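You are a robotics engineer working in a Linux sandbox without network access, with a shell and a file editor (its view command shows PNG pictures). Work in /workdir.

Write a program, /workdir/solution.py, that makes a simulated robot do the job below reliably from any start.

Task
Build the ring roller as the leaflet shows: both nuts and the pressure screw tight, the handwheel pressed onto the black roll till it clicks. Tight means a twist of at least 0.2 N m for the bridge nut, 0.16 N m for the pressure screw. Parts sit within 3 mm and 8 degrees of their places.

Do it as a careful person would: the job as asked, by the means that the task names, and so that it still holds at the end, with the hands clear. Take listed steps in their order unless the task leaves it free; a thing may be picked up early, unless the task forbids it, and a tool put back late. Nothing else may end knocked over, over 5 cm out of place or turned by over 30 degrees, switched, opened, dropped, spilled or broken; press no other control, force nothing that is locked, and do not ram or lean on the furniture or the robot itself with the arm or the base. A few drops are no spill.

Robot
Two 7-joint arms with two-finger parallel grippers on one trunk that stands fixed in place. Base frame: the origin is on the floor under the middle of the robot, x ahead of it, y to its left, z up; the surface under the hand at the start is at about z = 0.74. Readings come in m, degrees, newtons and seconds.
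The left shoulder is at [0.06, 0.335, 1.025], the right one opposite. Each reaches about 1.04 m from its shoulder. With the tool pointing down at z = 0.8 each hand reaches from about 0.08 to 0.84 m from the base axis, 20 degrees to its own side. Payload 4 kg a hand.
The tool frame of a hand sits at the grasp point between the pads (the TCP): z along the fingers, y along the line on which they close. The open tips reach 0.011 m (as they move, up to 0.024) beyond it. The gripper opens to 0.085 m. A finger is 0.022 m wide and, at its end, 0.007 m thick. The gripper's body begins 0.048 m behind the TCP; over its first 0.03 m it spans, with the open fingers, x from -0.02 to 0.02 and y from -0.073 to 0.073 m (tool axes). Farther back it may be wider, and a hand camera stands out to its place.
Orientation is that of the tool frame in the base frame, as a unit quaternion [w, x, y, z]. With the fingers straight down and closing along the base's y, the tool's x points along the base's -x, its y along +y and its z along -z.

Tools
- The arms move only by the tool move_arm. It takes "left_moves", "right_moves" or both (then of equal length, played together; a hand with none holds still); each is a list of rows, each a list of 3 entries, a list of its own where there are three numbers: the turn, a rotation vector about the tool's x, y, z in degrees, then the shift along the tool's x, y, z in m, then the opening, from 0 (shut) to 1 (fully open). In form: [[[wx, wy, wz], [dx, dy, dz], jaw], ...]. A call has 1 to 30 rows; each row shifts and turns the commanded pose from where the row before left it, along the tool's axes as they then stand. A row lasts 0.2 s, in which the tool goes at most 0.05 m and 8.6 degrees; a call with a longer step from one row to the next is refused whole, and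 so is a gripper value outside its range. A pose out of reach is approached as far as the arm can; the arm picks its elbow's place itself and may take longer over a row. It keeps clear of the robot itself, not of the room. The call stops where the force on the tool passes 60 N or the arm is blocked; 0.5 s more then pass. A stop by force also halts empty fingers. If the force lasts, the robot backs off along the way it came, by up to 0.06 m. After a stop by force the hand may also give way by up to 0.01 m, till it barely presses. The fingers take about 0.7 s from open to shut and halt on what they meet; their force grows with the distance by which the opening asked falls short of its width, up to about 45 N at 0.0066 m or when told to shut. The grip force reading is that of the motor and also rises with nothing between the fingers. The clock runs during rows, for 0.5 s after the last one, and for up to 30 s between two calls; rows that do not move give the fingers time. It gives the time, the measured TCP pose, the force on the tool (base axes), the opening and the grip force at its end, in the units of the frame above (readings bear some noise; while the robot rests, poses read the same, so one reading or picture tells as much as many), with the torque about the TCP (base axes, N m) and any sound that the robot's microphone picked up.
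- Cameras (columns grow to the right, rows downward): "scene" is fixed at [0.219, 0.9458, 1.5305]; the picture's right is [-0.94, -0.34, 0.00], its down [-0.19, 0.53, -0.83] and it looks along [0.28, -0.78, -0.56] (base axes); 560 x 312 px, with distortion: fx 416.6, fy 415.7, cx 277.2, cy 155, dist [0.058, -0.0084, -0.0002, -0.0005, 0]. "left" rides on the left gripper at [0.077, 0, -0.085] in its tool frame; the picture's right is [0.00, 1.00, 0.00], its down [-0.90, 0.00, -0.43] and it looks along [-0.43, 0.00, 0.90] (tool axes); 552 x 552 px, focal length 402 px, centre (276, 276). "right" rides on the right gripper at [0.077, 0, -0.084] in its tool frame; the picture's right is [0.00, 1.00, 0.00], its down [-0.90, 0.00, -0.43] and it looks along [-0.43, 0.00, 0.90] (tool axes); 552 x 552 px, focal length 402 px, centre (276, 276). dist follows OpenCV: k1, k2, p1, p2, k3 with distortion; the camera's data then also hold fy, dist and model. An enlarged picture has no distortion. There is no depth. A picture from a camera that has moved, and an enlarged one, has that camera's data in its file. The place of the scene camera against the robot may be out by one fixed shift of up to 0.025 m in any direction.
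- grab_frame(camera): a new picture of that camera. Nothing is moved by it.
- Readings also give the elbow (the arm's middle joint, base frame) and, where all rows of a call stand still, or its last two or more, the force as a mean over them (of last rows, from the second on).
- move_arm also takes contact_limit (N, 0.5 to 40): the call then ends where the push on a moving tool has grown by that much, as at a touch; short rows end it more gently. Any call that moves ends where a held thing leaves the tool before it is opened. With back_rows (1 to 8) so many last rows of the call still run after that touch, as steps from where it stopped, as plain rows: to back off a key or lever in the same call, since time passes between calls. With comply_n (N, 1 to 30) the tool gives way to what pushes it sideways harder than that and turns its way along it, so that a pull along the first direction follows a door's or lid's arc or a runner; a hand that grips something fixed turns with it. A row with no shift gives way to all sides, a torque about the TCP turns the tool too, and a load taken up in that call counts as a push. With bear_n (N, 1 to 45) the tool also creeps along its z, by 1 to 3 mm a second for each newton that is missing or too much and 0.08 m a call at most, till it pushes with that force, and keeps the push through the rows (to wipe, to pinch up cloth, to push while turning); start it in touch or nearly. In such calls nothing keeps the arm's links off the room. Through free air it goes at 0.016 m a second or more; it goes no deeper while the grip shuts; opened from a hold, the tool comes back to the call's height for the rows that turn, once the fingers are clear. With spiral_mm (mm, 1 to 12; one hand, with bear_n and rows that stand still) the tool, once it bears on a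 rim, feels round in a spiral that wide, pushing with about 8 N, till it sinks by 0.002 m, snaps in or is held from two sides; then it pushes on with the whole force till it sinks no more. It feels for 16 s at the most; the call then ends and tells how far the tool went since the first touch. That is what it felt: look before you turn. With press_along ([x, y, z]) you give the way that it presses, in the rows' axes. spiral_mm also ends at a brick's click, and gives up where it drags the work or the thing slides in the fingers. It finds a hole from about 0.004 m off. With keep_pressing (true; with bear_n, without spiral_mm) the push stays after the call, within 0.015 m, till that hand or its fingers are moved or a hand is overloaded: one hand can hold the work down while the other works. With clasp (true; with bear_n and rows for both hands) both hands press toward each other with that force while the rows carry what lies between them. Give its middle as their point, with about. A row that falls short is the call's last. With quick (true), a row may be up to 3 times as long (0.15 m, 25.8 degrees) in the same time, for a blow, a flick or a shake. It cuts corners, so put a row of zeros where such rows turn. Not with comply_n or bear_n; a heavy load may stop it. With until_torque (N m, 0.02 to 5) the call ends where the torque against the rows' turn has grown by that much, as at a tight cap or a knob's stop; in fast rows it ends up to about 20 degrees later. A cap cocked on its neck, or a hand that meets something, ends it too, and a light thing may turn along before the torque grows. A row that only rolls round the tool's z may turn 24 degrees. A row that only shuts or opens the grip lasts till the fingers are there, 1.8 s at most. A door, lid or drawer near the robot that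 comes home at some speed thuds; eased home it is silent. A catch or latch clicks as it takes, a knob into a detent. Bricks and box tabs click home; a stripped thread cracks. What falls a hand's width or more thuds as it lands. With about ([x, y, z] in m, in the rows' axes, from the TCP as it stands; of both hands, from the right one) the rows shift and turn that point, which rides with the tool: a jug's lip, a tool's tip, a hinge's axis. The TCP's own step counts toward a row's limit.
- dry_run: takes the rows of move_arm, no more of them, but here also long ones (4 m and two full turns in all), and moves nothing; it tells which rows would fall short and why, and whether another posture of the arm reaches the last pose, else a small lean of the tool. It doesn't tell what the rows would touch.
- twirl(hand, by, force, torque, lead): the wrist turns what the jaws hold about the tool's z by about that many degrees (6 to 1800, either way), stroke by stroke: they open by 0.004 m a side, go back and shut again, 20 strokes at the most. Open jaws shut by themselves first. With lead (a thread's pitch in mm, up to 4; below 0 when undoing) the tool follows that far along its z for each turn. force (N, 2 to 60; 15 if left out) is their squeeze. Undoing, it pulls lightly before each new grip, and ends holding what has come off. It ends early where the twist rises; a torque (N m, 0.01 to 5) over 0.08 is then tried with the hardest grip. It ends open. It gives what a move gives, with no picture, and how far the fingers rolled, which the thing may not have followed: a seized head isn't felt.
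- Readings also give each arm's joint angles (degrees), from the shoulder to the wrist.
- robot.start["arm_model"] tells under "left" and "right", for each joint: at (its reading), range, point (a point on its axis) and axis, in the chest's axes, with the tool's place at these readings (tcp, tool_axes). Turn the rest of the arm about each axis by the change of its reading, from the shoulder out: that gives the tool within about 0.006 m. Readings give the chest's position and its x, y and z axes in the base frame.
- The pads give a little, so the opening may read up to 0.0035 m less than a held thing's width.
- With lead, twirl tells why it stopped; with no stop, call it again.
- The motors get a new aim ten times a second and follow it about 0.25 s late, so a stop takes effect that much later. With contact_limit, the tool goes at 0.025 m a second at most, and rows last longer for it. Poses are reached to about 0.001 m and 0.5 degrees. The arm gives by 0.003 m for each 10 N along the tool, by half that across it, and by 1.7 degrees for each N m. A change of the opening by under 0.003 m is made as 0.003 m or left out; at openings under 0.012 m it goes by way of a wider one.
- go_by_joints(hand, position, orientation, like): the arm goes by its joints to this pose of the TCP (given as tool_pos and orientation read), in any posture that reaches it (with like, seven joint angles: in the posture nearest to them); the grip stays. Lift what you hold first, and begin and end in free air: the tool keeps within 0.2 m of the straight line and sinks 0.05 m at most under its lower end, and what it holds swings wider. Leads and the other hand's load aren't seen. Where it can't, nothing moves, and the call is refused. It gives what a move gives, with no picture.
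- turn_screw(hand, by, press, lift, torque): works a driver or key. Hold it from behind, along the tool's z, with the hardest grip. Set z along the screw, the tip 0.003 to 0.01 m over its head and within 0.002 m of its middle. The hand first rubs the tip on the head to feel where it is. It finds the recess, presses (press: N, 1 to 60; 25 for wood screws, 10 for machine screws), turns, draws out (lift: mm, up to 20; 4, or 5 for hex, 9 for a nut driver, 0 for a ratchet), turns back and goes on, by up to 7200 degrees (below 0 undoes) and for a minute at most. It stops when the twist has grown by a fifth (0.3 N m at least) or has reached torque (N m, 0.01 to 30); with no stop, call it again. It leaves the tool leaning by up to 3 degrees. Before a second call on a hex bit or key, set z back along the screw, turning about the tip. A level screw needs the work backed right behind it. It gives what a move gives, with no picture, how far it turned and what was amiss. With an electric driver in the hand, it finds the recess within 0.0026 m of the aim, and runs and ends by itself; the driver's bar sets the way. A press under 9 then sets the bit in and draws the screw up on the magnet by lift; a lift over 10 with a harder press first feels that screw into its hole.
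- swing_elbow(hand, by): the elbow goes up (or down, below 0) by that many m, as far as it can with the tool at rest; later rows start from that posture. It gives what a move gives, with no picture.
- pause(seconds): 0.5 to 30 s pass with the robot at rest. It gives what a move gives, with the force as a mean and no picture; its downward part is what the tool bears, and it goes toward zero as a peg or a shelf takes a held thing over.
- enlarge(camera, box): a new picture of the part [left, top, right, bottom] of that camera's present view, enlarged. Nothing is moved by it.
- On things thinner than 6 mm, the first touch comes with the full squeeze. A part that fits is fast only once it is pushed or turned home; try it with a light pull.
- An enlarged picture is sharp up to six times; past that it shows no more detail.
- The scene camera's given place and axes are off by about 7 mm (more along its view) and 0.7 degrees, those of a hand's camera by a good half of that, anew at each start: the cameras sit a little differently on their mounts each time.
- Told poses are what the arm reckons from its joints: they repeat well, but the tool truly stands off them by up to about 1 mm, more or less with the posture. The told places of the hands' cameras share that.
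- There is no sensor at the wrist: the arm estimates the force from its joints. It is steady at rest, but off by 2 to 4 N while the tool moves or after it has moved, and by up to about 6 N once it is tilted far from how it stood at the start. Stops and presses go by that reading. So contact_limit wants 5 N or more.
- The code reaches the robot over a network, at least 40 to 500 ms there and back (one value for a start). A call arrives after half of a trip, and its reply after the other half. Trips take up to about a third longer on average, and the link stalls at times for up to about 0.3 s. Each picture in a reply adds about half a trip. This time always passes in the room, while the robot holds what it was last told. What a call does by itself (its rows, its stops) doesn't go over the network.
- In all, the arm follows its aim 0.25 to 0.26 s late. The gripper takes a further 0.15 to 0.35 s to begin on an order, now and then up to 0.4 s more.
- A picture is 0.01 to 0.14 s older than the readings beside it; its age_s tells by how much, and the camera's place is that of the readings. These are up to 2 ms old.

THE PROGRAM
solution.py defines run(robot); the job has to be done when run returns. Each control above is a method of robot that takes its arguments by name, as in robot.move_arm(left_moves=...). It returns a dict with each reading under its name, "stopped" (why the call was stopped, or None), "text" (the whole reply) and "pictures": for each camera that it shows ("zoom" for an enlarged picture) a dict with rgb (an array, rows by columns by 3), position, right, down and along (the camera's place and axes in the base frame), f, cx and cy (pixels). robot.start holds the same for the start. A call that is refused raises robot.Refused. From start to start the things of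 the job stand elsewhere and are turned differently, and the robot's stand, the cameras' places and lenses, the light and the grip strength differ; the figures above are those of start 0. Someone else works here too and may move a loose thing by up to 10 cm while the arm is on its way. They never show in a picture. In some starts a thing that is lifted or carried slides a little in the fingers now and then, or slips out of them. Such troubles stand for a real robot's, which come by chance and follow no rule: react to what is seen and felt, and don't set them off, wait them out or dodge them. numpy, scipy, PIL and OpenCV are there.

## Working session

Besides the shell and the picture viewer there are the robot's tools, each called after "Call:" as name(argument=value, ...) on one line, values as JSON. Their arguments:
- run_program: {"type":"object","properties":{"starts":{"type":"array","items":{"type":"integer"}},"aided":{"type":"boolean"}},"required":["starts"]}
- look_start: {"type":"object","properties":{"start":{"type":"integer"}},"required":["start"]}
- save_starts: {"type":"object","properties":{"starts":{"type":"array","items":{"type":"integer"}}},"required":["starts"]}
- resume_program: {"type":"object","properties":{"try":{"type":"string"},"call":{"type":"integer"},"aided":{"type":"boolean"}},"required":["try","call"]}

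Start 0 reads:
t: 0.0
left_tool_pos: [0.5193, 0.161, 1.0192]
left_orientation: [0.001, 0.0, 1.0, 0.0]
left_contact_force: [0.0, 0.0, 0.0]
left_wrist_torque: [0.0, 0.0, 0.0]
left_width: 0.0852
left_grasp_force: 0.2
left_joint angles: [-3.5, 31.3, -40.4, 76.8, 20.1, 78.9, 143.5]
left_elbow: [0.2741, 0.3502, 1.3862]
right_tool_pos: [0.4595, -0.2903, 1.0404]
right_orientation: [0.0, 0.001, 1.0, 0.0]
right_contact_force: [0.0, 0.0, 0.0]
right_wrist_torque: [0.0, 0.0, 0.0]
right_width: 0.0852
right_grasp_force: 0.0
right_joint angles: [-43.3, 37.0, -84.9, 90.4, 36.9, 86.5, 137.0]
right_elbow: [0.2331, -0.508, 1.3648]
chest position: [-0.0002, -0.0, 1.0248]
chest axes: [[1.0, -0.0001, 0.0], [0.0001, 1.0, 0.0], [0.0, 0.0, 1.0]]
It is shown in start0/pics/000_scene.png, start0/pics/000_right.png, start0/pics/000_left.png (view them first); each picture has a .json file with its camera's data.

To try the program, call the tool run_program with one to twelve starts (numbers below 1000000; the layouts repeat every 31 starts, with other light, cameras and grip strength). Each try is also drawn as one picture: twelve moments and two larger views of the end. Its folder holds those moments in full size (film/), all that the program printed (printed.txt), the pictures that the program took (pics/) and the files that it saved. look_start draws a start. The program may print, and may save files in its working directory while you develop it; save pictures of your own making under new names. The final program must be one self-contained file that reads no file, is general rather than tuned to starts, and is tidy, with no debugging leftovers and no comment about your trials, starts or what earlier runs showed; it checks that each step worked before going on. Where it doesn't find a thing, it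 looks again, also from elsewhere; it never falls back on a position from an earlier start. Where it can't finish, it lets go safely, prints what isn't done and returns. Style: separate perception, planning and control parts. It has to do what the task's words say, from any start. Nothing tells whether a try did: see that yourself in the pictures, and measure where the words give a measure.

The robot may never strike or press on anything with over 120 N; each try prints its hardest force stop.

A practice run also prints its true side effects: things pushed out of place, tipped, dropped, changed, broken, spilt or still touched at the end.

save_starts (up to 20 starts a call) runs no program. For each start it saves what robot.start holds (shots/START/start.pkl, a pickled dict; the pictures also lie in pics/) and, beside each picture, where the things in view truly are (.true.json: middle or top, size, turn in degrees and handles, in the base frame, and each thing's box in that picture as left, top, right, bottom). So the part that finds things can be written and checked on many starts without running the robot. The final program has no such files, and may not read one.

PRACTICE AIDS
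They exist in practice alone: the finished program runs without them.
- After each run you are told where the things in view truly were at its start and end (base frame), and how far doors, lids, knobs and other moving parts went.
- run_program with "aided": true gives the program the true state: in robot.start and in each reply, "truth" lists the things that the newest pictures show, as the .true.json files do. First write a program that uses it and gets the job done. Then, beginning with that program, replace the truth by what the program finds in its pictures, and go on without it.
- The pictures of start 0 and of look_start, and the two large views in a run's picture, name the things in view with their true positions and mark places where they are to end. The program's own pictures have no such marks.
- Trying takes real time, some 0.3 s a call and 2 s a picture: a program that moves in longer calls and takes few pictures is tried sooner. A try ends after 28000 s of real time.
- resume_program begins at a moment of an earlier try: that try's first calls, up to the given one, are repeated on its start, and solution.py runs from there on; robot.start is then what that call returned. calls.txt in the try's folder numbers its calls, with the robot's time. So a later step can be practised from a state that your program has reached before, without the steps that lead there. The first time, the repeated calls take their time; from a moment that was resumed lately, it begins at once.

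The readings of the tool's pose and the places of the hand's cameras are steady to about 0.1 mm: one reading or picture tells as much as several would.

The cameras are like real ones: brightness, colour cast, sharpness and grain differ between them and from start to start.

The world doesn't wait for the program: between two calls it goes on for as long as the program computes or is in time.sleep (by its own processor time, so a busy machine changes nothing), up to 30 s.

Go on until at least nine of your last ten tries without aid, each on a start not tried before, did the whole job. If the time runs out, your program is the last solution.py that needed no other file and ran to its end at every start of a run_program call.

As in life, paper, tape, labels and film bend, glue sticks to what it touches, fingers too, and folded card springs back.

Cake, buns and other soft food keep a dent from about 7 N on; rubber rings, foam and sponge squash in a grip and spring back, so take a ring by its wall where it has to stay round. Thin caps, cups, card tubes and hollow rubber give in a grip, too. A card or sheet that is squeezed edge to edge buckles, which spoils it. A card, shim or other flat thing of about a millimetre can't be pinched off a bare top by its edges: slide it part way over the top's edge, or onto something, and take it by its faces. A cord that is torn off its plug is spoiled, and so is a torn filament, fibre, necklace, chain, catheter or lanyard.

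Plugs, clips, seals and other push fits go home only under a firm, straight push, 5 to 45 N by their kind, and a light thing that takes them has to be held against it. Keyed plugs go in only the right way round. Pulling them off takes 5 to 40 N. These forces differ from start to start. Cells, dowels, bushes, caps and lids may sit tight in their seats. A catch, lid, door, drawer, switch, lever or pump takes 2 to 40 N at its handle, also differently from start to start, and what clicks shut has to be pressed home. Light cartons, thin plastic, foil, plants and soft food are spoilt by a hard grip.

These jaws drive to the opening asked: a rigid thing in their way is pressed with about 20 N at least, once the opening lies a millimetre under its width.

```bash
cd /workdir; ls -laR . | head -50; cat start0/pics/*.json; nproc; free -g
```

```text
.:
total 16
drwxr-xr-x  4 agent agent 4096 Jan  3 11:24 .
drwxr-xr-x 22 root  root  4096 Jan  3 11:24 ..
drwxr-xr-x  2 agent agent 4096 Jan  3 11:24 pics
drwxr-xr-x  3 agent agent 4096 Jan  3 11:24 start0

./pics:
total 8
drwxr-xr-x 2 agent agent 4096 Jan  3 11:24 .
drwxr-xr-x 4 agent agent 4096 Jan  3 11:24 ..

./start0:
total 12
drwxr-xr-x 3 agent agent 4096 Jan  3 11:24 .
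drwxr-xr-x 4 agent agent 4096 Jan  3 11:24 ..
drwxr-xr-x 2 agent agent 4096 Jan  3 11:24 pics

./start0/pics:
total 1064
drwxr-xr-x 2 agent agent   4096 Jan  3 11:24 .
drwxr-xr-x 3 agent agent   4096 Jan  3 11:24 ..
-rw-r--r-- 1 agent agent    195 Jan  1  1970 000_left.json
-rw-r--r-- 1 agent agent 471462 Jan  1  1970 000_left.png
-rw-r--r-- 1 agent agent    195 Jan  1  1970 000_right.json
-rw-r--r-- 1 agent agent 330954 Jan  1  1970 000_right.png
-rw-r--r-- 1 agent agent    276 Jan  1  1970 000_scene.json
-rw-r--r-- 1 agent agent 260434 Jan  1  1970 000_scene.png
{"position": [0.443, 0.1611, 1.1044], "right": [-0.0008, 1.0, -0.0015], "down": [0.9023, 0.0014, 0.4312], "along": [0.4312, -0.001, -0.9023], "f": 402.4, "cx": 276.0, "cy": 276.0, "age_s": 0.027}{"position": [0.3822, -0.291, 1.1248], "right": [0.0003, 1.0, 0.0004], "down": [0.9026, -0.0004, 0.4307], "along": [0.4307, 0.0002, -0.9026], "f": 402.4, "cx": 276.0, "cy": 276.0, "age_s": 0.029}{"position": [0.219, 0.9458, 1.5305], "right": [-0.942, -0.3356, 0.0], "down": [-0.1873, 0.5258, -0.8297], "along": [0.2785, -0.7816, -0.5582], "f": 416.6, "cx": 277.2, "cy": 155.0, "fy": 415.7, "dist": [0.058, -0.0084, -0.0002, -0.0005, 0], "model": "radial", "age_s": 0.044}2
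               total        used        free      shared  buff/cache   available
Mem:               3           0           3           0           0           3
Swap:              0           0           0
```

View /workdir/start0/pics/000_scene.png

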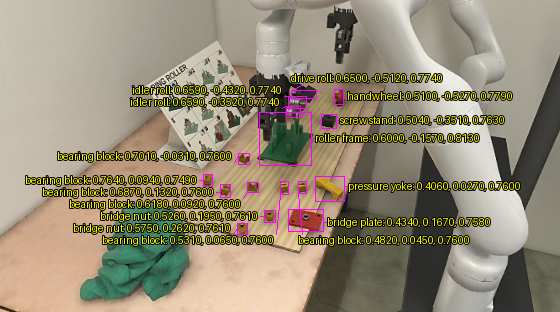

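View /workdir/start0/pics/000_right.png

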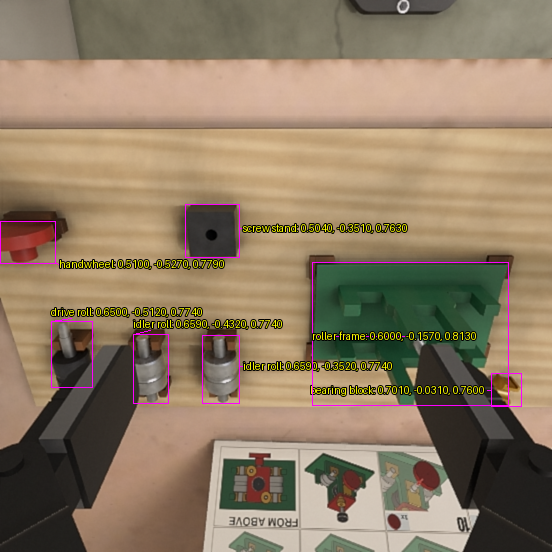

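View /workdir/start0/pics/000_left.png

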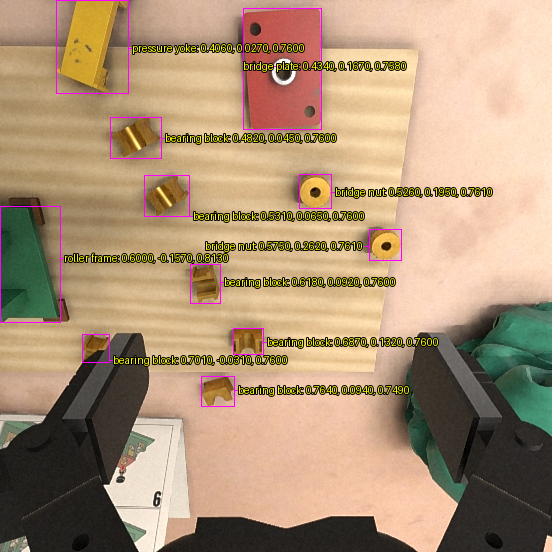

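Call:
save_starts(starts=[0,1,2,3,4,5,6,7,8,9,10,11,12,13,14,15])

```text
shots/0: start.pkl, pics/000_scene.true.json, pics/000_right.true.json, pics/000_left.true.json
shots/1: start.pkl, pics/000_scene.true.json, pics/000_right.true.json, pics/000_left.true.json
shots/2: start.pkl, pics/000_scene.true.json, pics/000_right.true.json, pics/000_left.true.json
shots/3: start.pkl, pics/000_scene.true.json, pics/000_right.true.json, pics/000_left.true.json
shots/4: start.pkl, pics/000_scene.true.json, pics/000_right.true.json, pics/000_left.true.json
shots/5: start.pkl, pics/000_scene.true.json, pics/000_right.true.json, pics/000_left.true.json
shots/6: start.pkl, pics/000_scene.true.json, pics/000_right.true.json, pics/000_left.true.json
shots/7: start.pkl, pics/000_scene.true.json, pics/000_right.true.json, pics/000_left.true.json
shots/8: start.pkl, pics/000_scene.true.json, pics/000_right.true.json, pics/000_left.true.json
shots/9: start.pkl, pics/000_scene.true.json, pics/000_right.true.json, pics/000_left.true.json
shots/10: start.pkl, pics/000_scene.true.json, pics/000_right.true.json, pics/000_left.true.json
shots/11: start.pkl, pics/000_scene.true.json, pics/000_right.true.json, pics/000_left.true.json
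shots/12: start.pkl, pics/000_scene.true.json, pics/000_right.true.json, pics/000_left.true.json
shots/13: start.pkl, pics/000_scene.true.json, pics/000_right.true.json, pics/000_left.true.json
shots/14: start.pkl, pics/000_scene.true.json, pics/000_right.true.json, pics/000_left.true.json
shots/15: start.pkl, pics/000_scene.true.json, pics/000_right.true.json, pics/000_left.true.json
```

```bash
cd /workdir; python3 -c "
import sys, numpy, scipy, cv2, PIL
print(sys.version, numpy.__version__, scipy.__version__, cv2.__version__, PIL.__version__)"; pip list 2>/dev/null; which gcc g++ cc
```

```text
3.13.15 (main, Aug  5 2026, 12:25:43) [GCC 15.3.0] 2.3.5 1.16.1 4.12.0 12.3.0which: no gcc in (/usr/local/sbin:/usr/local/bin:/usr/sbin:/usr/bin:/sbin:/bin)
which: no g++ in (/usr/local/sbin:/usr/local/bin:/usr/sbin:/usr/bin:/sbin:/bin)
which: no cc in (/usr/local/sbin:/usr/local/bin:/usr/sbin:/usr/bin:/sbin:/bin)
```

```bash
cd /workdir; cat shots/0/pics/000_scene.true.json; echo; python3 -c "
import pickle
d=pickle.load(open('shots/0/start.pkl','rb'))
for k,v in d.items():
    if k=='pictures':
        for c,p in v.items(): print(c,{a:(b if a!='rgb' else b.shape) for a,b in p.items()})
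    else: print(k,v)
"
```

```text
{"time_s": 0.0, "things": [{"name": "bearing block", "centre": [0.701, -0.031, 0.76], "size": [0.03, 0.019, 0.02], "yaw": 165.0, "tilt": 0, "foot_top_z": [0.75, 0.77], "box": [238, 153, 249, 164]}, {"name": "bearing block", "centre": [0.482, 0.045, 0.76], "size": [0.03, 0.019, 0.02], "yaw": 115.0, "tilt": 0, "foot_top_z": [0.75, 0.77], "box": [298, 181, 306, 193]}, {"name": "bearing block", "centre": [0.764, 0.094, 0.749], "size": [0.03, 0.019, 0.02], "yaw": 109.0, "tilt": 90, "foot_top_z": [0.74, 0.759], "box": [203, 174, 212, 186]}, {"name": "bearing block", "centre": [0.618, 0.092, 0.76], "size": [0.03, 0.019, 0.02], "yaw": 11.0, "tilt": 0, "foot_top_z": [0.75, 0.77], "box": [247, 182, 258, 192]}, {"name": "bearing block", "centre": [0.687, 0.132, 0.76], "size": [0.03, 0.019, 0.02], "yaw": -90.0, "tilt": 0, "foot_top_z": [0.75, 0.77], "box": [220, 184, 230, 197]}, {"name": "bearing block", "centre": [0.531, 0.065, 0.76], "size": [0.03, 0.019, 0.02], "yaw": 121.0, "tilt": 0, "foot_top_z": [0.75, 0.77], "box": [280, 181, 288, 194]}, {"name": "idler roll", "centre": [0.659, -0.352, 0.774], "size": [0.038, 0.038, 0.084], "yaw": -90.0, "tilt": 90, "foot_top_z": [0.753, 0.795], "box": [286, 106, 300, 117]}, {"name": "idler roll", "centre": [0.659, -0.432, 0.774], "size": [0.038, 0.038, 0.084], "yaw": -90.0, "tilt": 90, "foot_top_z": [0.753, 0.795], "box": [288, 96, 306, 108]}, {"name": "drive roll", "centre": [0.65, -0.512, 0.774], "size": [0.038, 0.038, 0.102], "yaw": -90.0, "tilt": 90, "foot_top_z": [0.753, 0.795], "box": [291, 90, 316, 98]}, {"name": "pressure yoke", "centre": [0.406, 0.027, 0.76], "size": [0.03, 0.079, 0.028], "yaw": -112.0, "tilt": 9, "foot_top_z": [0.74, 0.78], "box": [315, 176, 344, 201]}, {"name": "bridge plate",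 "centre": [0.434, 0.167, 0.758], "size": [0.058, 0.082, 0.016], "yaw": 93.0, "tilt": 0, "foot_top_z": [0.75, 0.766], "box": [288, 209, 323, 231]}, {"name": "bridge nut", "centre": [0.575, 0.262, 0.761], "size": [0.027, 0.027, 0.022], "yaw": 17.0, "tilt": 0, "foot_top_z": [0.75, 0.772], "box": [237, 223, 247, 234]}, {"name": "bridge nut", "centre": [0.526, 0.195, 0.761], "size": [0.027, 0.027, 0.022], "yaw": -27.0, "tilt": 0, "foot_top_z": [0.75, 0.772], "box": [264, 210, 275, 222]}, {"name": "handwheel", "centre": [0.51, -0.527, 0.779], "size": [0.058, 0.058, 0.03], "yaw": -90.0, "tilt": 90, "foot_top_z": [0.749, 0.809], "box": [334, 89, 343, 104]}, {"name": "screw stand", "centre": [0.504, -0.351, 0.763], "size": [0.044, 0.044, 0.026], "yaw": -90.0, "tilt": 0, "foot_top_z": [0.75, 0.776], "box": [321, 114, 336, 128]}, {"name": "roller frame", "centre": [0.6, -0.157, 0.813], "size": [0.19, 0.116, 0.126], "yaw": -90.0, "tilt": 0, "foot_top_z": [0.75, 0.876], "box": [259, 112, 311, 165]}]}
stopped None
text t: 0.0
left_tool_pos: [0.5193, 0.161, 1.0192]
left_orientation: [0.001, 0.0, 1.0, 0.0]
left_contact_force: [0.0, 0.0, 0.0]
left_wrist_torque: [0.0, 0.0, 0.0]
left_width: 0.0852
left_grasp_force: 0.2
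left_joint angles: [-3.5, 31.3, -40.4, 76.8, 20.1, 78.9, 143.5]
left_elbow: [0.2741, 0.3502, 1.3862]
right_tool_pos: [0.4595, -0.2903, 1.0404]
right_orientation: [0.0, 0.001, 1.0, 0.0]
right_contact_force: [0.0, 0.0, 0.0]
right_wrist_torque: [0.0, 0.0, 0.0]
right_width: 0.0852
right_grasp_force: 0.0
right_joint angles: [-43.3, 37.0, -84.9, 90.4, 36.9, 86.5, 137.0]
right_elbow: [0.2331, -0.508, 1.3648]
chest position: [-0.0002, -0.0, 1.0248]
chest axes: [[1.0, -0.0001, 0.0], [0.0001, 1.0, 0.0], [0.0, 0.0, 1.0]]
t 0.0
left_tool_pos [0.5193, 0.161, 1.0192]
left_orientation [0.001, 0.0, 1.0, 0.0]
left_contact_force [0.0, 0.0, 0.0]
left_wrist_torque [0.0, 0.0, 0.0]
left_width 0.0852
left_grasp_force 0.2
left_joint angles [-3.5, 31.3, -40.4, 76.8, 20.1, 78.9, 143.5]
left_elbow [0.2741, 0.3502, 1.3862]
right_tool_pos [0.4595, -0.2903, 1.0404]
right_orientation [0.0, 0.001, 1.0, 0.0]
right_contact_force [0.0, 0.0, 0.0]
right_wrist_torque [0.0, 0.0, 0.0]
right_width 0.0852
right_grasp_force 0.0
right_joint angles [-43.3, 37.0, -84.9, 90.4, 36.9, 86.5, 137.0]
right_elbow [0.2331, -0.508, 1.3648]
chest position [-0.0002, -0.0, 1.0248]
chest axes [[1.0, -0.0001, 0.0], [0.0001, 1.0, 0.0], [0.0, 0.0, 1.0]]
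scene {'position': array([0.219 , 0.9458, 1.5305]), 'right': array([-0.942 , -0.3356,  0.    ]), 'down': array([-0.1873,  0.5258, -0.8297]), 'along': array([ 0.2785, -0.7816, -0.5582]), 'f': 416.6, 'cx': 277.2, 'cy': 155.0, 'fy': 415.7, 'dist': array([ 0.058 , -0.0084, -0.0002, -0.0005,  0.    ]), 'model': 'radial', 'age_s': 0.044, 'rgb': (312, 560, 3)}
right {'position': array([ 0.3822, -0.291 ,  1.1248]), 'right': array([3.e-04, 1.e+00, 4.e-04]), 'down': array([ 9.026e-01, -4.000e-04,  4.307e-01]), 'along': array([ 4.307e-01,  2.000e-04, -9.026e-01]), 'f': 402.4, 'cx': 276.0, 'cy': 276.0, 'age_s': 0.029, 'rgb': (552, 552, 3)}
left {'position': array([0.443 , 0.1611, 1.1044]), 'right': array([-8.0e-04,  1.0e+00, -1.5e-03]), 'down': array([0.9023, 0.0014, 0.4312]), 'along': array([ 0.4312, -0.001 , -0.9023]), 'f': 402.4, 'cx': 276.0, 'cy': 276.0, 'age_s': 0.027, 'rgb': (552, 552, 3)}
arm_model {'left': {'at': [-3.55, 31.32, -40.41, 76.84, 20.08, 78.91, 143.52], 'range': [[-175.0, 175.0], [-126.0, 126.0], [-175.0, 175.0], [2.0, 145.0], [-175.0, 175.0], [-117.0, 117.0], [-175.0, 175.0]], 'point': [[0.06, 0.33, -0.1284], [0.0597, 0.3354, 0.0], [0.1684, 0.3485, 0.1797], [0.2743, 0.3502, 0.3616], [0.4356, 0.2235, 0.324], [0.5191, 0.1616, 0.3038], [0.5193, 0.1613, 0.1363]], 'axis': [[0.0, 0.0, -1.0], [-0.0619, 0.9981, 0.0], [0.5188, 0.0322, 0.8543], [0.5057, 0.7942, -0.337], [0.7894, -0.5835, -0.1908], [0.5945, 0.8041, 0.0002], [0.0014, -0.0009, -1.0]], 'slides': [False, False, False, False, False, False, False], 'tcp': [0.5195, 0.1612, -0.0057], 'tool_axes': [[-1.0, -0.0001, -0.0014], [-0.0001, 1.0, -0.0009], [0.0014, -0.0009, -1.0]]}, 'right': {'at': [-43.26, 37.01, -84.9, 90.42, 36.91, 86.53, 137.03], 'range': [[-175.0, 175.0], [-126.0, 126.0], [-175.0, 175.0], [2.0, 145.0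], [-175.0, 175.0], [-117.0, 117.0], [-175.0, 175.0]], 'point': [[0.06, -0.33, -0.1284], [0.0563, -0.3339, 0.0], [0.1442, -0.4253, 0.168], [0.2331, -0.5082, 0.3398], [0.3821, -0.3627, 0.3313], [0.4595, -0.2905, 0.325], [0.4595, -0.2903, 0.1575]], 'axis': [[0.0, 0.0, 1.0], [0.6853, 0.7282, 0.0], [-0.4383, 0.4125, -0.7986], [-0.5184, 0.6098, 0.5995], [-0.731, -0.6797, 0.0593], [-0.6809, 0.7323, 0.0], [-0.0008, -0.0008, 1.0]], 'slides': [False, False, False, False, False, False, False], 'tcp': [0.4596, -0.2902, 0.0155], 'tool_axes': [[-1.0, 0.001, -0.0008], [0.001, 1.0, 0.0008], [0.0008, 0.0008, -1.0]]}}
```

Call:
save_starts(starts=[16,17,18,19,20,21,22,23,24,25,26,27,28,29,30])

```text
shots/16: start.pkl, pics/000_scene.true.json, pics/000_right.true.json, pics/000_left.true.json
shots/17: start.pkl, pics/000_scene.true.json, pics/000_right.true.json, pics/000_left.true.json
shots/18: start.pkl, pics/000_scene.true.json, pics/000_right.true.json, pics/000_left.true.json
shots/19: start.pkl, pics/000_scene.true.json, pics/000_right.true.json, pics/000_left.true.json
shots/20: start.pkl, pics/000_scene.true.json, pics/000_right.true.json, pics/000_left.true.json
shots/21: start.pkl, pics/000_scene.true.json, pics/000_right.true.json, pics/000_left.true.json
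shots/22: start.pkl, pics/000_scene.true.json, pics/000_right.true.json, pics/000_left.true.json
shots/23: start.pkl, pics/000_scene.true.json, pics/000_right.true.json, pics/000_left.true.json
shots/24: start.pkl, pics/000_scene.true.json, pics/000_right.true.json, pics/000_left.true.json
shots/25: start.pkl, pics/000_scene.true.json, pics/000_right.true.json, pics/000_left.true.json
shots/26: start.pkl, pics/000_scene.true.json, pics/000_right.true.json, pics/000_left.true.json
shots/27: start.pkl, pics/000_scene.true.json, pics/000_right.true.json, pics/000_left.true.json
shots/28: start.pkl, pics/000_scene.true.json, pics/000_right.true.json, pics/000_left.true.json
shots/29: start.pkl, pics/000_scene.true.json, pics/000_right.true.json, pics/000_left.true.json
shots/30: start.pkl, pics/000_scene.true.json, pics/000_right.true.json, pics/000_left.true.json
```

```bash
cd /workdir; mkdir -p dev; cat > dev/lay.py <<'E'
import json,pickle,numpy as np
for s in range(31):
    th={}
    for c in ['scene','left','right']:
        for t in json.load(open(f'shots/{s}/pics/000_{c}.true.json'))['things']:
            th[(t['name'],tuple(t['centre']))]=t
    d=pickle.load(open(f'shots/{s}/start.pkl','rb'))
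    print('---',s,d['left_tool_pos'],d['right_tool_pos'],d['chest position'],d['pictures']['left']['f'],d['pictures']['right']['f'],d['pictures']['left']['rgb'].shape,d['pictures']['scene']['position'])
    for k,t in sorted(th.items()):
        print('  ',t['name'],t['centre'],t['size'],t['yaw'],t['tilt'],t['foot_top_z'][0])
E
python3 dev/lay.py | head -140
python3 - <<'E'
from PIL import Image
import numpy as np
ims=[np.array(Image.open(f'/workdir/shots/{s}/pics/000_scene.png').convert('RGB')) for s in range(12)]
print([i.shape for i in ims])
H=max(i.shape[0] for i in ims);W=max(i.shape[1] for i in ims)
o=np.zeros((H*4,W*3,3),np.uint8)
for k,i in enumerate(ims): o[k//3*H:k//3*H+i.shape[0],k%3*W:k%3*W+i.shape[1]]=i
Image.fromarray(o).save('/workdir/dev/m.png')
E
```

```text
--- 0 [0.5193, 0.161, 1.0192] [0.4595, -0.2903, 1.0404] [-0.0002, -0.0, 1.0248] 402.4 402.4 (552, 552, 3) [0.219  0.9458 1.5305]
   bearing block [0.482, 0.045, 0.76] [0.03, 0.019, 0.02] 115.0 0 0.75
   bearing block [0.531, 0.065, 0.76] [0.03, 0.019, 0.02] 121.0 0 0.75
   bearing block [0.618, 0.092, 0.76] [0.03, 0.019, 0.02] 11.0 0 0.75
   bearing block [0.687, 0.132, 0.76] [0.03, 0.019, 0.02] -90.0 0 0.75
   bearing block [0.701, -0.031, 0.76] [0.03, 0.019, 0.02] 165.0 0 0.75
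   bearing block [0.764, 0.094, 0.749] [0.03, 0.019, 0.02] 109.0 90 0.74
   bridge nut [0.526, 0.195, 0.761] [0.027, 0.027, 0.022] -27.0 0 0.75
   bridge nut [0.575, 0.262, 0.761] [0.027, 0.027, 0.022] 17.0 0 0.75
   bridge plate [0.434, 0.167, 0.758] [0.058, 0.082, 0.016] 93.0 0 0.75
   drive roll [0.65, -0.512, 0.774] [0.038, 0.038, 0.102] -90.0 90 0.753
   handwheel [0.51, -0.527, 0.779] [0.058, 0.058, 0.03] -90.0 90 0.749
   idler roll [0.659, -0.432, 0.774] [0.038, 0.038, 0.084] -90.0 90 0.753
   idler roll [0.659, -0.352, 0.774] [0.038, 0.038, 0.084] -90.0 90 0.753
   pressure yoke [0.406, 0.027, 0.76] [0.03, 0.079, 0.028] -112.0 9 0.74
   roller frame [0.6, -0.157, 0.813] [0.19, 0.116, 0.126] -90.0 0 0.75
   screw stand [0.504, -0.351, 0.763] [0.044, 0.044, 0.026] -90.0 0 0.75
--- 1 [0.4536, 0.0754, 1.1042] [0.4714, -0.272, 1.0419] [0.0001, 0.0001, 1.0248] 402.4 402.4 (552, 552, 3) [0.5152 0.5411 1.5305]
   bearing block [0.529, 0.075, 0.76] [0.03, 0.019, 0.02] 20.0 0 0.75
   bearing block [0.543, -0.029, 0.76] [0.03, 0.019, 0.02] -149.0 0 0.75
   bearing block [0.577, -0.114, 0.76] [0.03, 0.019, 0.02] -17.0 0 0.75
   bearing block [0.747, 0.068, 0.76] [0.03, 0.019, 0.02] -21.0 0 0.75
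   bearing block [0.804, 0.063, 0.76] [0.03, 0.019, 0.02] -91.0 0 0.75
   bearing block [0.86, 0.035, 0.749] [0.03, 0.019, 0.02] 73.0 90 0.74
   bridge nut [0.715, 0.122, 0.761] [0.027, 0.027, 0.022] 166.0 0 0.75
   bridge nut [0.77, 0.183, 0.761] [0.027, 0.027, 0.022] -124.0 0 0.75
   bridge plate [0.545, 0.252, 0.758] [0.058, 0.082, 0.016] -45.0 0 0.75
   drive roll [0.687, -0.543, 0.774] [0.038, 0.038, 0.102] -97.0 90 0.753
   handwheel [0.547, -0.542, 0.779] [0.058, 0.058, 0.03] -97.0 90 0.749
   idler roll [0.705, -0.465, 0.774] [0.038, 0.038, 0.084] -97.0 90 0.753
   idler roll [0.714, -0.385, 0.774] [0.038, 0.038, 0.084] -97.0 90 0.753
   pressure screw [0.602, -0.325, 0.762] [0.034, 0.034, 0.057] 139.0 75 0.738
   pressure yoke [0.481, -0.249, 0.76] [0.03, 0.079, 0.028] -130.0 9 0.74
   screw stand [0.561, -0.367, 0.763] [0.044, 0.044, 0.026] -97.0 0 0.75
--- 2 [0.4102, 0.2077, 1.1047] [0.5146, -0.1743, 1.0058] [0.0, -0.0, 1.0247] 402.4 402.4 (552, 552, 3) [ 0.1761 -0.2928  2.1197]
   bearing block [0.364, 0.269, 0.76] [0.03, 0.019, 0.02] 125.0 0 0.75
   bearing block [0.449, -0.103, 0.76] [0.03, 0.019, 0.02] -12.0 0 0.75
   bearing block [0.539, 0.216, 0.76] [0.03, 0.019, 0.02] 122.0 0 0.75
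   bearing block [0.559, 0.169, 0.76] [0.03, 0.019, 0.02] 134.0 0 0.75
   bearing block [0.663, 0.177, 0.76] [0.03, 0.019, 0.02] -126.0 0 0.75
   bearing block [0.69, -0.101, 0.76] [0.03, 0.019, 0.02] 41.0 0 0.75
   bridge nut [0.47, 0.321, 0.761] [0.027, 0.027, 0.022] 109.0 0 0.75
   bridge nut [0.568, 0.34, 0.761] [0.027, 0.027, 0.022] 114.0 0 0.75
   bridge plate [0.431, 0.175, 0.758] [0.058, 0.082, 0.016] -90.0 0 0.75
   drive roll [0.652, -0.409, 0.774] [0.038, 0.038, 0.102] -84.0 90 0.753
   handwheel [0.515, -0.438, 0.779] [0.058, 0.058, 0.03] -84.0 90 0.749
   idler roll [0.645, -0.249, 0.774] [0.038, 0.038, 0.084] -84.0 90 0.753
   idler roll [0.653, -0.328, 0.774] [0.038, 0.038, 0.084] -84.0 90 0.753
   pressure screw [0.728, -0.298, 0.758] [0.034, 0.034, 0.057] -77.0 92 0.74
   pressure yoke [0.444, 0.08, 0.764] [0.03, 0.079, 0.028] -16.0 0 0.75
   screw stand [0.491, -0.264, 0.763] [0.044, 0.044, 0.026] -84.0 0 0.75
--- 3 [0.4799, 0.2562, 1.0452] [0.4205, -0.1871, 1.1133] [-0.0001, -0.0, 1.0247] 402.4 402.4 (552, 552, 3) [0.0467 0.0736 2.1406]
   bearing block [0.353, 0.226, 0.76] [0.03, 0.019, 0.02] -115.0 0 0.75
   bearing block [0.379, -0.11, 0.76] [0.03, 0.019, 0.02] 76.0 0 0.75
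   bearing block [0.407, 0.316, 0.749] [0.03, 0.019, 0.02] -40.0 90 0.74
   bearing block [0.617, 0.069, 0.76] [0.03, 0.019, 0.02] 29.0 0 0.75
   bearing block [0.633, -0.013, 0.76] [0.03, 0.019, 0.02] -122.0 0 0.75
   bearing block [0.649, 0.13, 0.76] [0.03, 0.019, 0.02] -132.0 0 0.75
   bridge nut [0.431, 0.248, 0.761] [0.027, 0.027, 0.022] -113.0 0 0.75
   bridge nut [0.515, 0.211, 0.761] [0.027, 0.027, 0.022] 74.0 0 0.75
   bridge plate [0.347, 0.162, 0.758] [0.058, 0.082, 0.016] -93.0 0 0.75
   drive roll [0.499, -0.512, 0.774] [0.038, 0.038, 0.102] -97.0 90 0.753
   handwheel [0.359, -0.511, 0.779] [0.058, 0.058, 0.03] -97.0 90 0.749
   idler roll [0.517, -0.433, 0.774] [0.038, 0.038, 0.084] -97.0 90 0.753
   idler roll [0.526, -0.354, 0.774] [0.038, 0.038, 0.084] -97.0 90 0.753
   pressure screw [0.613, -0.418, 0.757] [0.034, 0.034, 0.057] 4.0 62 0.729
   pressure yoke [0.317, 0.025, 0.76] [0.03, 0.079, 0.028] 130.0 9 0.74
   roller frame [0.489, -0.153, 0.813] [0.19, 0.116, 0.126] -97.0 0 0.75
--- 4 [0.4432, 0.1218, 1.0816] [0.4929, -0.2292, 1.0523] [-0.0001, 0.0001, 1.0249] 402.4 402.4 (552, 552, 3) [0.4187 0.5446 1.5642]
   bearing block [0.441, 0.274, 0.76] [0.03, 0.019, 0.02] 45.0 0 0.75
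   bearing block [0.453, 0.139, 0.76] [0.03, 0.019, 0.02] 96.0 0 0.75
   bearing block [0.456, -0.08, 0.76] [0.03, 0.019, 0.02] -64.0 0 0.75
   bearing block [0.64, 0.134, 0.76] [0.03, 0.019, 0.02] -27.0 0 0.75
   bearing block [0.672, 0.086, 0.76] [0.03, 0.019, 0.02] -131.0 0 0.75
   bearing block [0.726, -0.088, 0.76] [0.03, 0.019, 0.02] -145.0 0 0.75
   bridge nut [0.625, 0.178, 0.761] [0.027, 0.027, 0.022] 81.0 0 0.75
   bridge nut [0.723, 0.212, 0.761] [0.027, 0.027, 0.022] -66.0 0 0.75
   bridge plate [0.542, 0.121, 0.758] [0.058, 0.082, 0.016] -89.0 0 0.75
   drive roll [0.686, -0.495, 0.774] [0.038, 0.038, 0.102] -89.0 90 0.753
   handwheel [0.547, -0.512, 0.779] [0.058, 0.058, 0.03] -89.0 90 0.749
   idler roll [0.693, -0.335, 0.774] [0.038, 0.038, 0.084] -89.0 90 0.753
   idler roll [0.694, -0.414, 0.774] [0.038, 0.038, 0.084] -89.0 90 0.753
   pressure screw [0.71, -0.628, 0.752] [0.034, 0.034, 0.057] 16.0 75 0.721
   pressure yoke [0.575, 0.062, 0.764] [0.03, 0.079, 0.028] -90.0 0 0.75
   screw stand [0.538, -0.336, 0.763] [0.044, 0.044, 0.026] -89.0 0 0.75
--- 5 [0.5016, 0.2089, 1.0485] [0.5137, -0.1772, 1.0409] [-0.0002, -0.0001, 1.0248] 402.4 402.4 (552, 552, 3) [-0.0151  0.3153  1.6023]
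   bearing block [0.337, 0.185, 0.76] [0.03, 0.019, 0.02] -80.0 0 0.75
   bearing block [0.43, 0.177, 0.76] [0.03, 0.019, 0.02] -41.0 0 0.75
   bearing block [0.445, -0.117, 0.76] [0.03, 0.019, 0.02] -169.0 0 0.75
   bearing block [0.481, 0.139, 0.76] [0.03, 0.019, 0.02] 73.0 0 0.75
   bearing block [0.542, 0.146, 0.76] [0.03, 0.019, 0.02] -85.0 0 0.75
   bearing block [0.65, -0.086, 0.76] [0.03, 0.019, 0.02] 13.0 0 0.75
   bridge nut [0.429, 0.315, 0.761] [0.027, 0.027, 0.022] -8.0 0 0.75
   bridge nut [0.609, 0.302, 0.761] [0.027, 0.027, 0.022] 5.0 0 0.75
   bridge plate [0.343, 0.323, 0.758] [0.058, 0.082, 0.016] -82.0 0 0.75
   drive roll [0.612, -0.433, 0.774] [0.038, 0.038, 0.102] -85.0 90 0.753
   handwheel [0.475, -0.459, 0.779] [0.058, 0.058, 0.03] -85.0 90 0.749
   idler roll [0.608, -0.272, 0.774] [0.038, 0.038, 0.084] -85.0 90 0.753
   idler roll [0.615, -0.352, 0.774] [0.038, 0.038, 0.084] -85.0 90 0.753
   pressure screw [0.501, -0.298, 0.762] [0.034, 0.034, 0.057] 11.0 75 0.731
   pressure yoke [0.344, 0.058, 0.76] [0.03, 0.079, 0.028] 134.0 9 0.74
   roller frame [0.532, -0.082, 0.813] [0.19, 0.116, 0.126] -85.0 0 0.75
--- 6 [0.5055, 0.2001, 1.0167] [0.4941, -0.2265, 1.0575] [-0.0001, -0.0002, 1.0247] 402.4 402.4 (552, 552, 3) [-0.1394  1.1689  1.7452]
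   bearing block [0.663, -0.016, 0.76] [0.03, 0.019, 0.02] -1.0 0 0.75
   bearing block [0.704, 0.12, 0.76] [0.03, 0.019, 0.02] -7.0 0 0.75
   bearing block [0.764, 0.002, 0.76] [0.03, 0.019, 0.02] -11.0 0 0.75
   bearing block [0.764, 0.132, 0.76] [0.03, 0.019, 0.02] -90.0 0 0.75
   bearing block [0.765, 0.07, 0.76] [0.03, 0.019, 0.02] -90.0 0 0.75
   bearing block [0.803, 0.131, 0.76] [0.03, 0.019, 0.02] 139.0 0 0.75
   bridge nut [0.563, 0.324, 0.751] [0.027, 0.027, 0.022] 143.0 180 0.74
   bridge nut [0.709, 0.227, 0.761] [0.027, 0.027, 0.022] -34.0 0 0.75
   bridge plate [0.627, 0.12, 0.758] [0.058, 0.082, 0.016] 70.0 0 0.75
   drive roll [0.733, -0.512, 0.774] [0.038, 0.038, 0.102] -90.0 90 0.753
   handwheel [0.594, -0.528, 0.779] [0.058, 0.058, 0.03] -90.0 90 0.749
   idler roll [0.741, -0.432, 0.774] [0.038, 0.038, 0.084] -90.0 90 0.753
   idler roll [0.741, -0.352, 0.774] [0.038, 0.038, 0.084] -90.0 90 0.753
   pressure screw [0.577, -0.405, 0.762] [0.034, 0.034, 0.057] -170.0 75 0.738
   pressure yoke [0.488, -0.046, 0.76] [0.03, 0.079, 0.028] -106.0 9 0.74
   screw stand [0.586, -0.352, 0.763] [0.044, 0.044, 0.026] -90.0 0 0.75
--- 7 [0.512, 0.1824, 1.0356] [0.4062, -0.2151, 1.0936] [-0.0001, 0.0001, 1.0248] 402.4 402.4 (552, 552, 3) [0.3576 0.5519 1.4958]
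   bearing block [0.519, 0.148, 0.76] [0.03, 0.019, 0.02] -150.0 0 0.75
   bearing block [0.567, -0.015, 0.76] [0.03, 0.019, 0.02] 159.0 0 0.75
   bearing block [0.694, 0.1, 0.76] [0.03, 0.019, 0.02] -93.0 0 0.75
   bearing block [0.739, 0.093, 0.76] [0.03, 0.019, 0.02] -140.0 0 0.75
   bearing block [0.779, 0.007, 0.76] [0.03, 0.019, 0.02] 65.0 0 0.75
   bearing block [0.793, 0.142, 0.76] [0.03, 0.019, 0.02] -123.0 0 0.75
   bridge nut [0.613, 0.282, 0.761] [0.027, 0.027, 0.022] 71.0 0 0.75
   bridge nut [0.669, 0.201, 0.761] [0.027, 0.027, 0.022] -33.0 0 0.75
   bridge plate [0.599, 0.125, 0.758] [0.058, 0.082, 0.016] -95.0 0 0.75
   drive roll [0.678, -0.502, 0.774] [0.038, 0.038, 0.102] -95.0 90 0.753
   handwheel [0.538, -0.505, 0.779] [0.058, 0.058, 0.03] -95.0 90 0.749
   idler roll [0.694, -0.423, 0.774] [0.038, 0.038, 0.084] -95.0 90 0.753
   idler roll [0.701, -0.343, 0.774] [0.038, 0.038, 0.084] -95.0 90 0.753
   pressure screw [0.612, -0.569, 0.758] [0.034, 0.034, 0.057] -168.0 92 0.735
   pressure yoke [0.496, -0.152, 0.764] [0.03, 0.079, 0.028] -176.0 0 0.75
   screw stand [0.547, -0.329, 0.763] [0.044, 0.044, 0.026] -95.0 0 0.75
--- 8 [0.4141, 0.1999, 1.1033] [0.4895, -0.2354, 1.0174] [-0.0, 0.0001, 1.0248] 402.4 402.4 (552, 552, 3) [0.0377 0.3595 1.5202]
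   bearing block [0.363, 0.223, 0.76] [0.03, 0.019, 0.02] 153.0 0 0.75
   bearing block [0.408, 0.15, 0.76] [0.03, 0.019, 0.02] -159.0 0 0.75
   bearing block [0.418, -0.033, 0.76] [0.03, 0.019, 0.02] 50.0 0 0.75
[(312, 560, 3), (312, 560, 3), (312, 560, 3), (312, 560, 3), (312, 560, 3), (312, 560, 3), (312, 560, 3), (312, 560, 3), (312, 560, 3), (312, 560, 3), (312, 560, 3), (312, 560, 3)]Traceback (most recent call last):
  File "/workdir/dev/lay.py", line 10, in <module>
    print('  ',t['name'],t['centre'],t['size'],t['yaw'],t['tilt'],t['foot_top_z'][0])
    ~~~~~^^^^^^^^^^^^^^^^^^^^^^^^^^^^^^^^^^^^^^^^^^^^^^^^^^^^^^^^^^^^^^^^^^^^^^^^^^^^
BrokenPipeError: [Errno 32] Broken pipe
```

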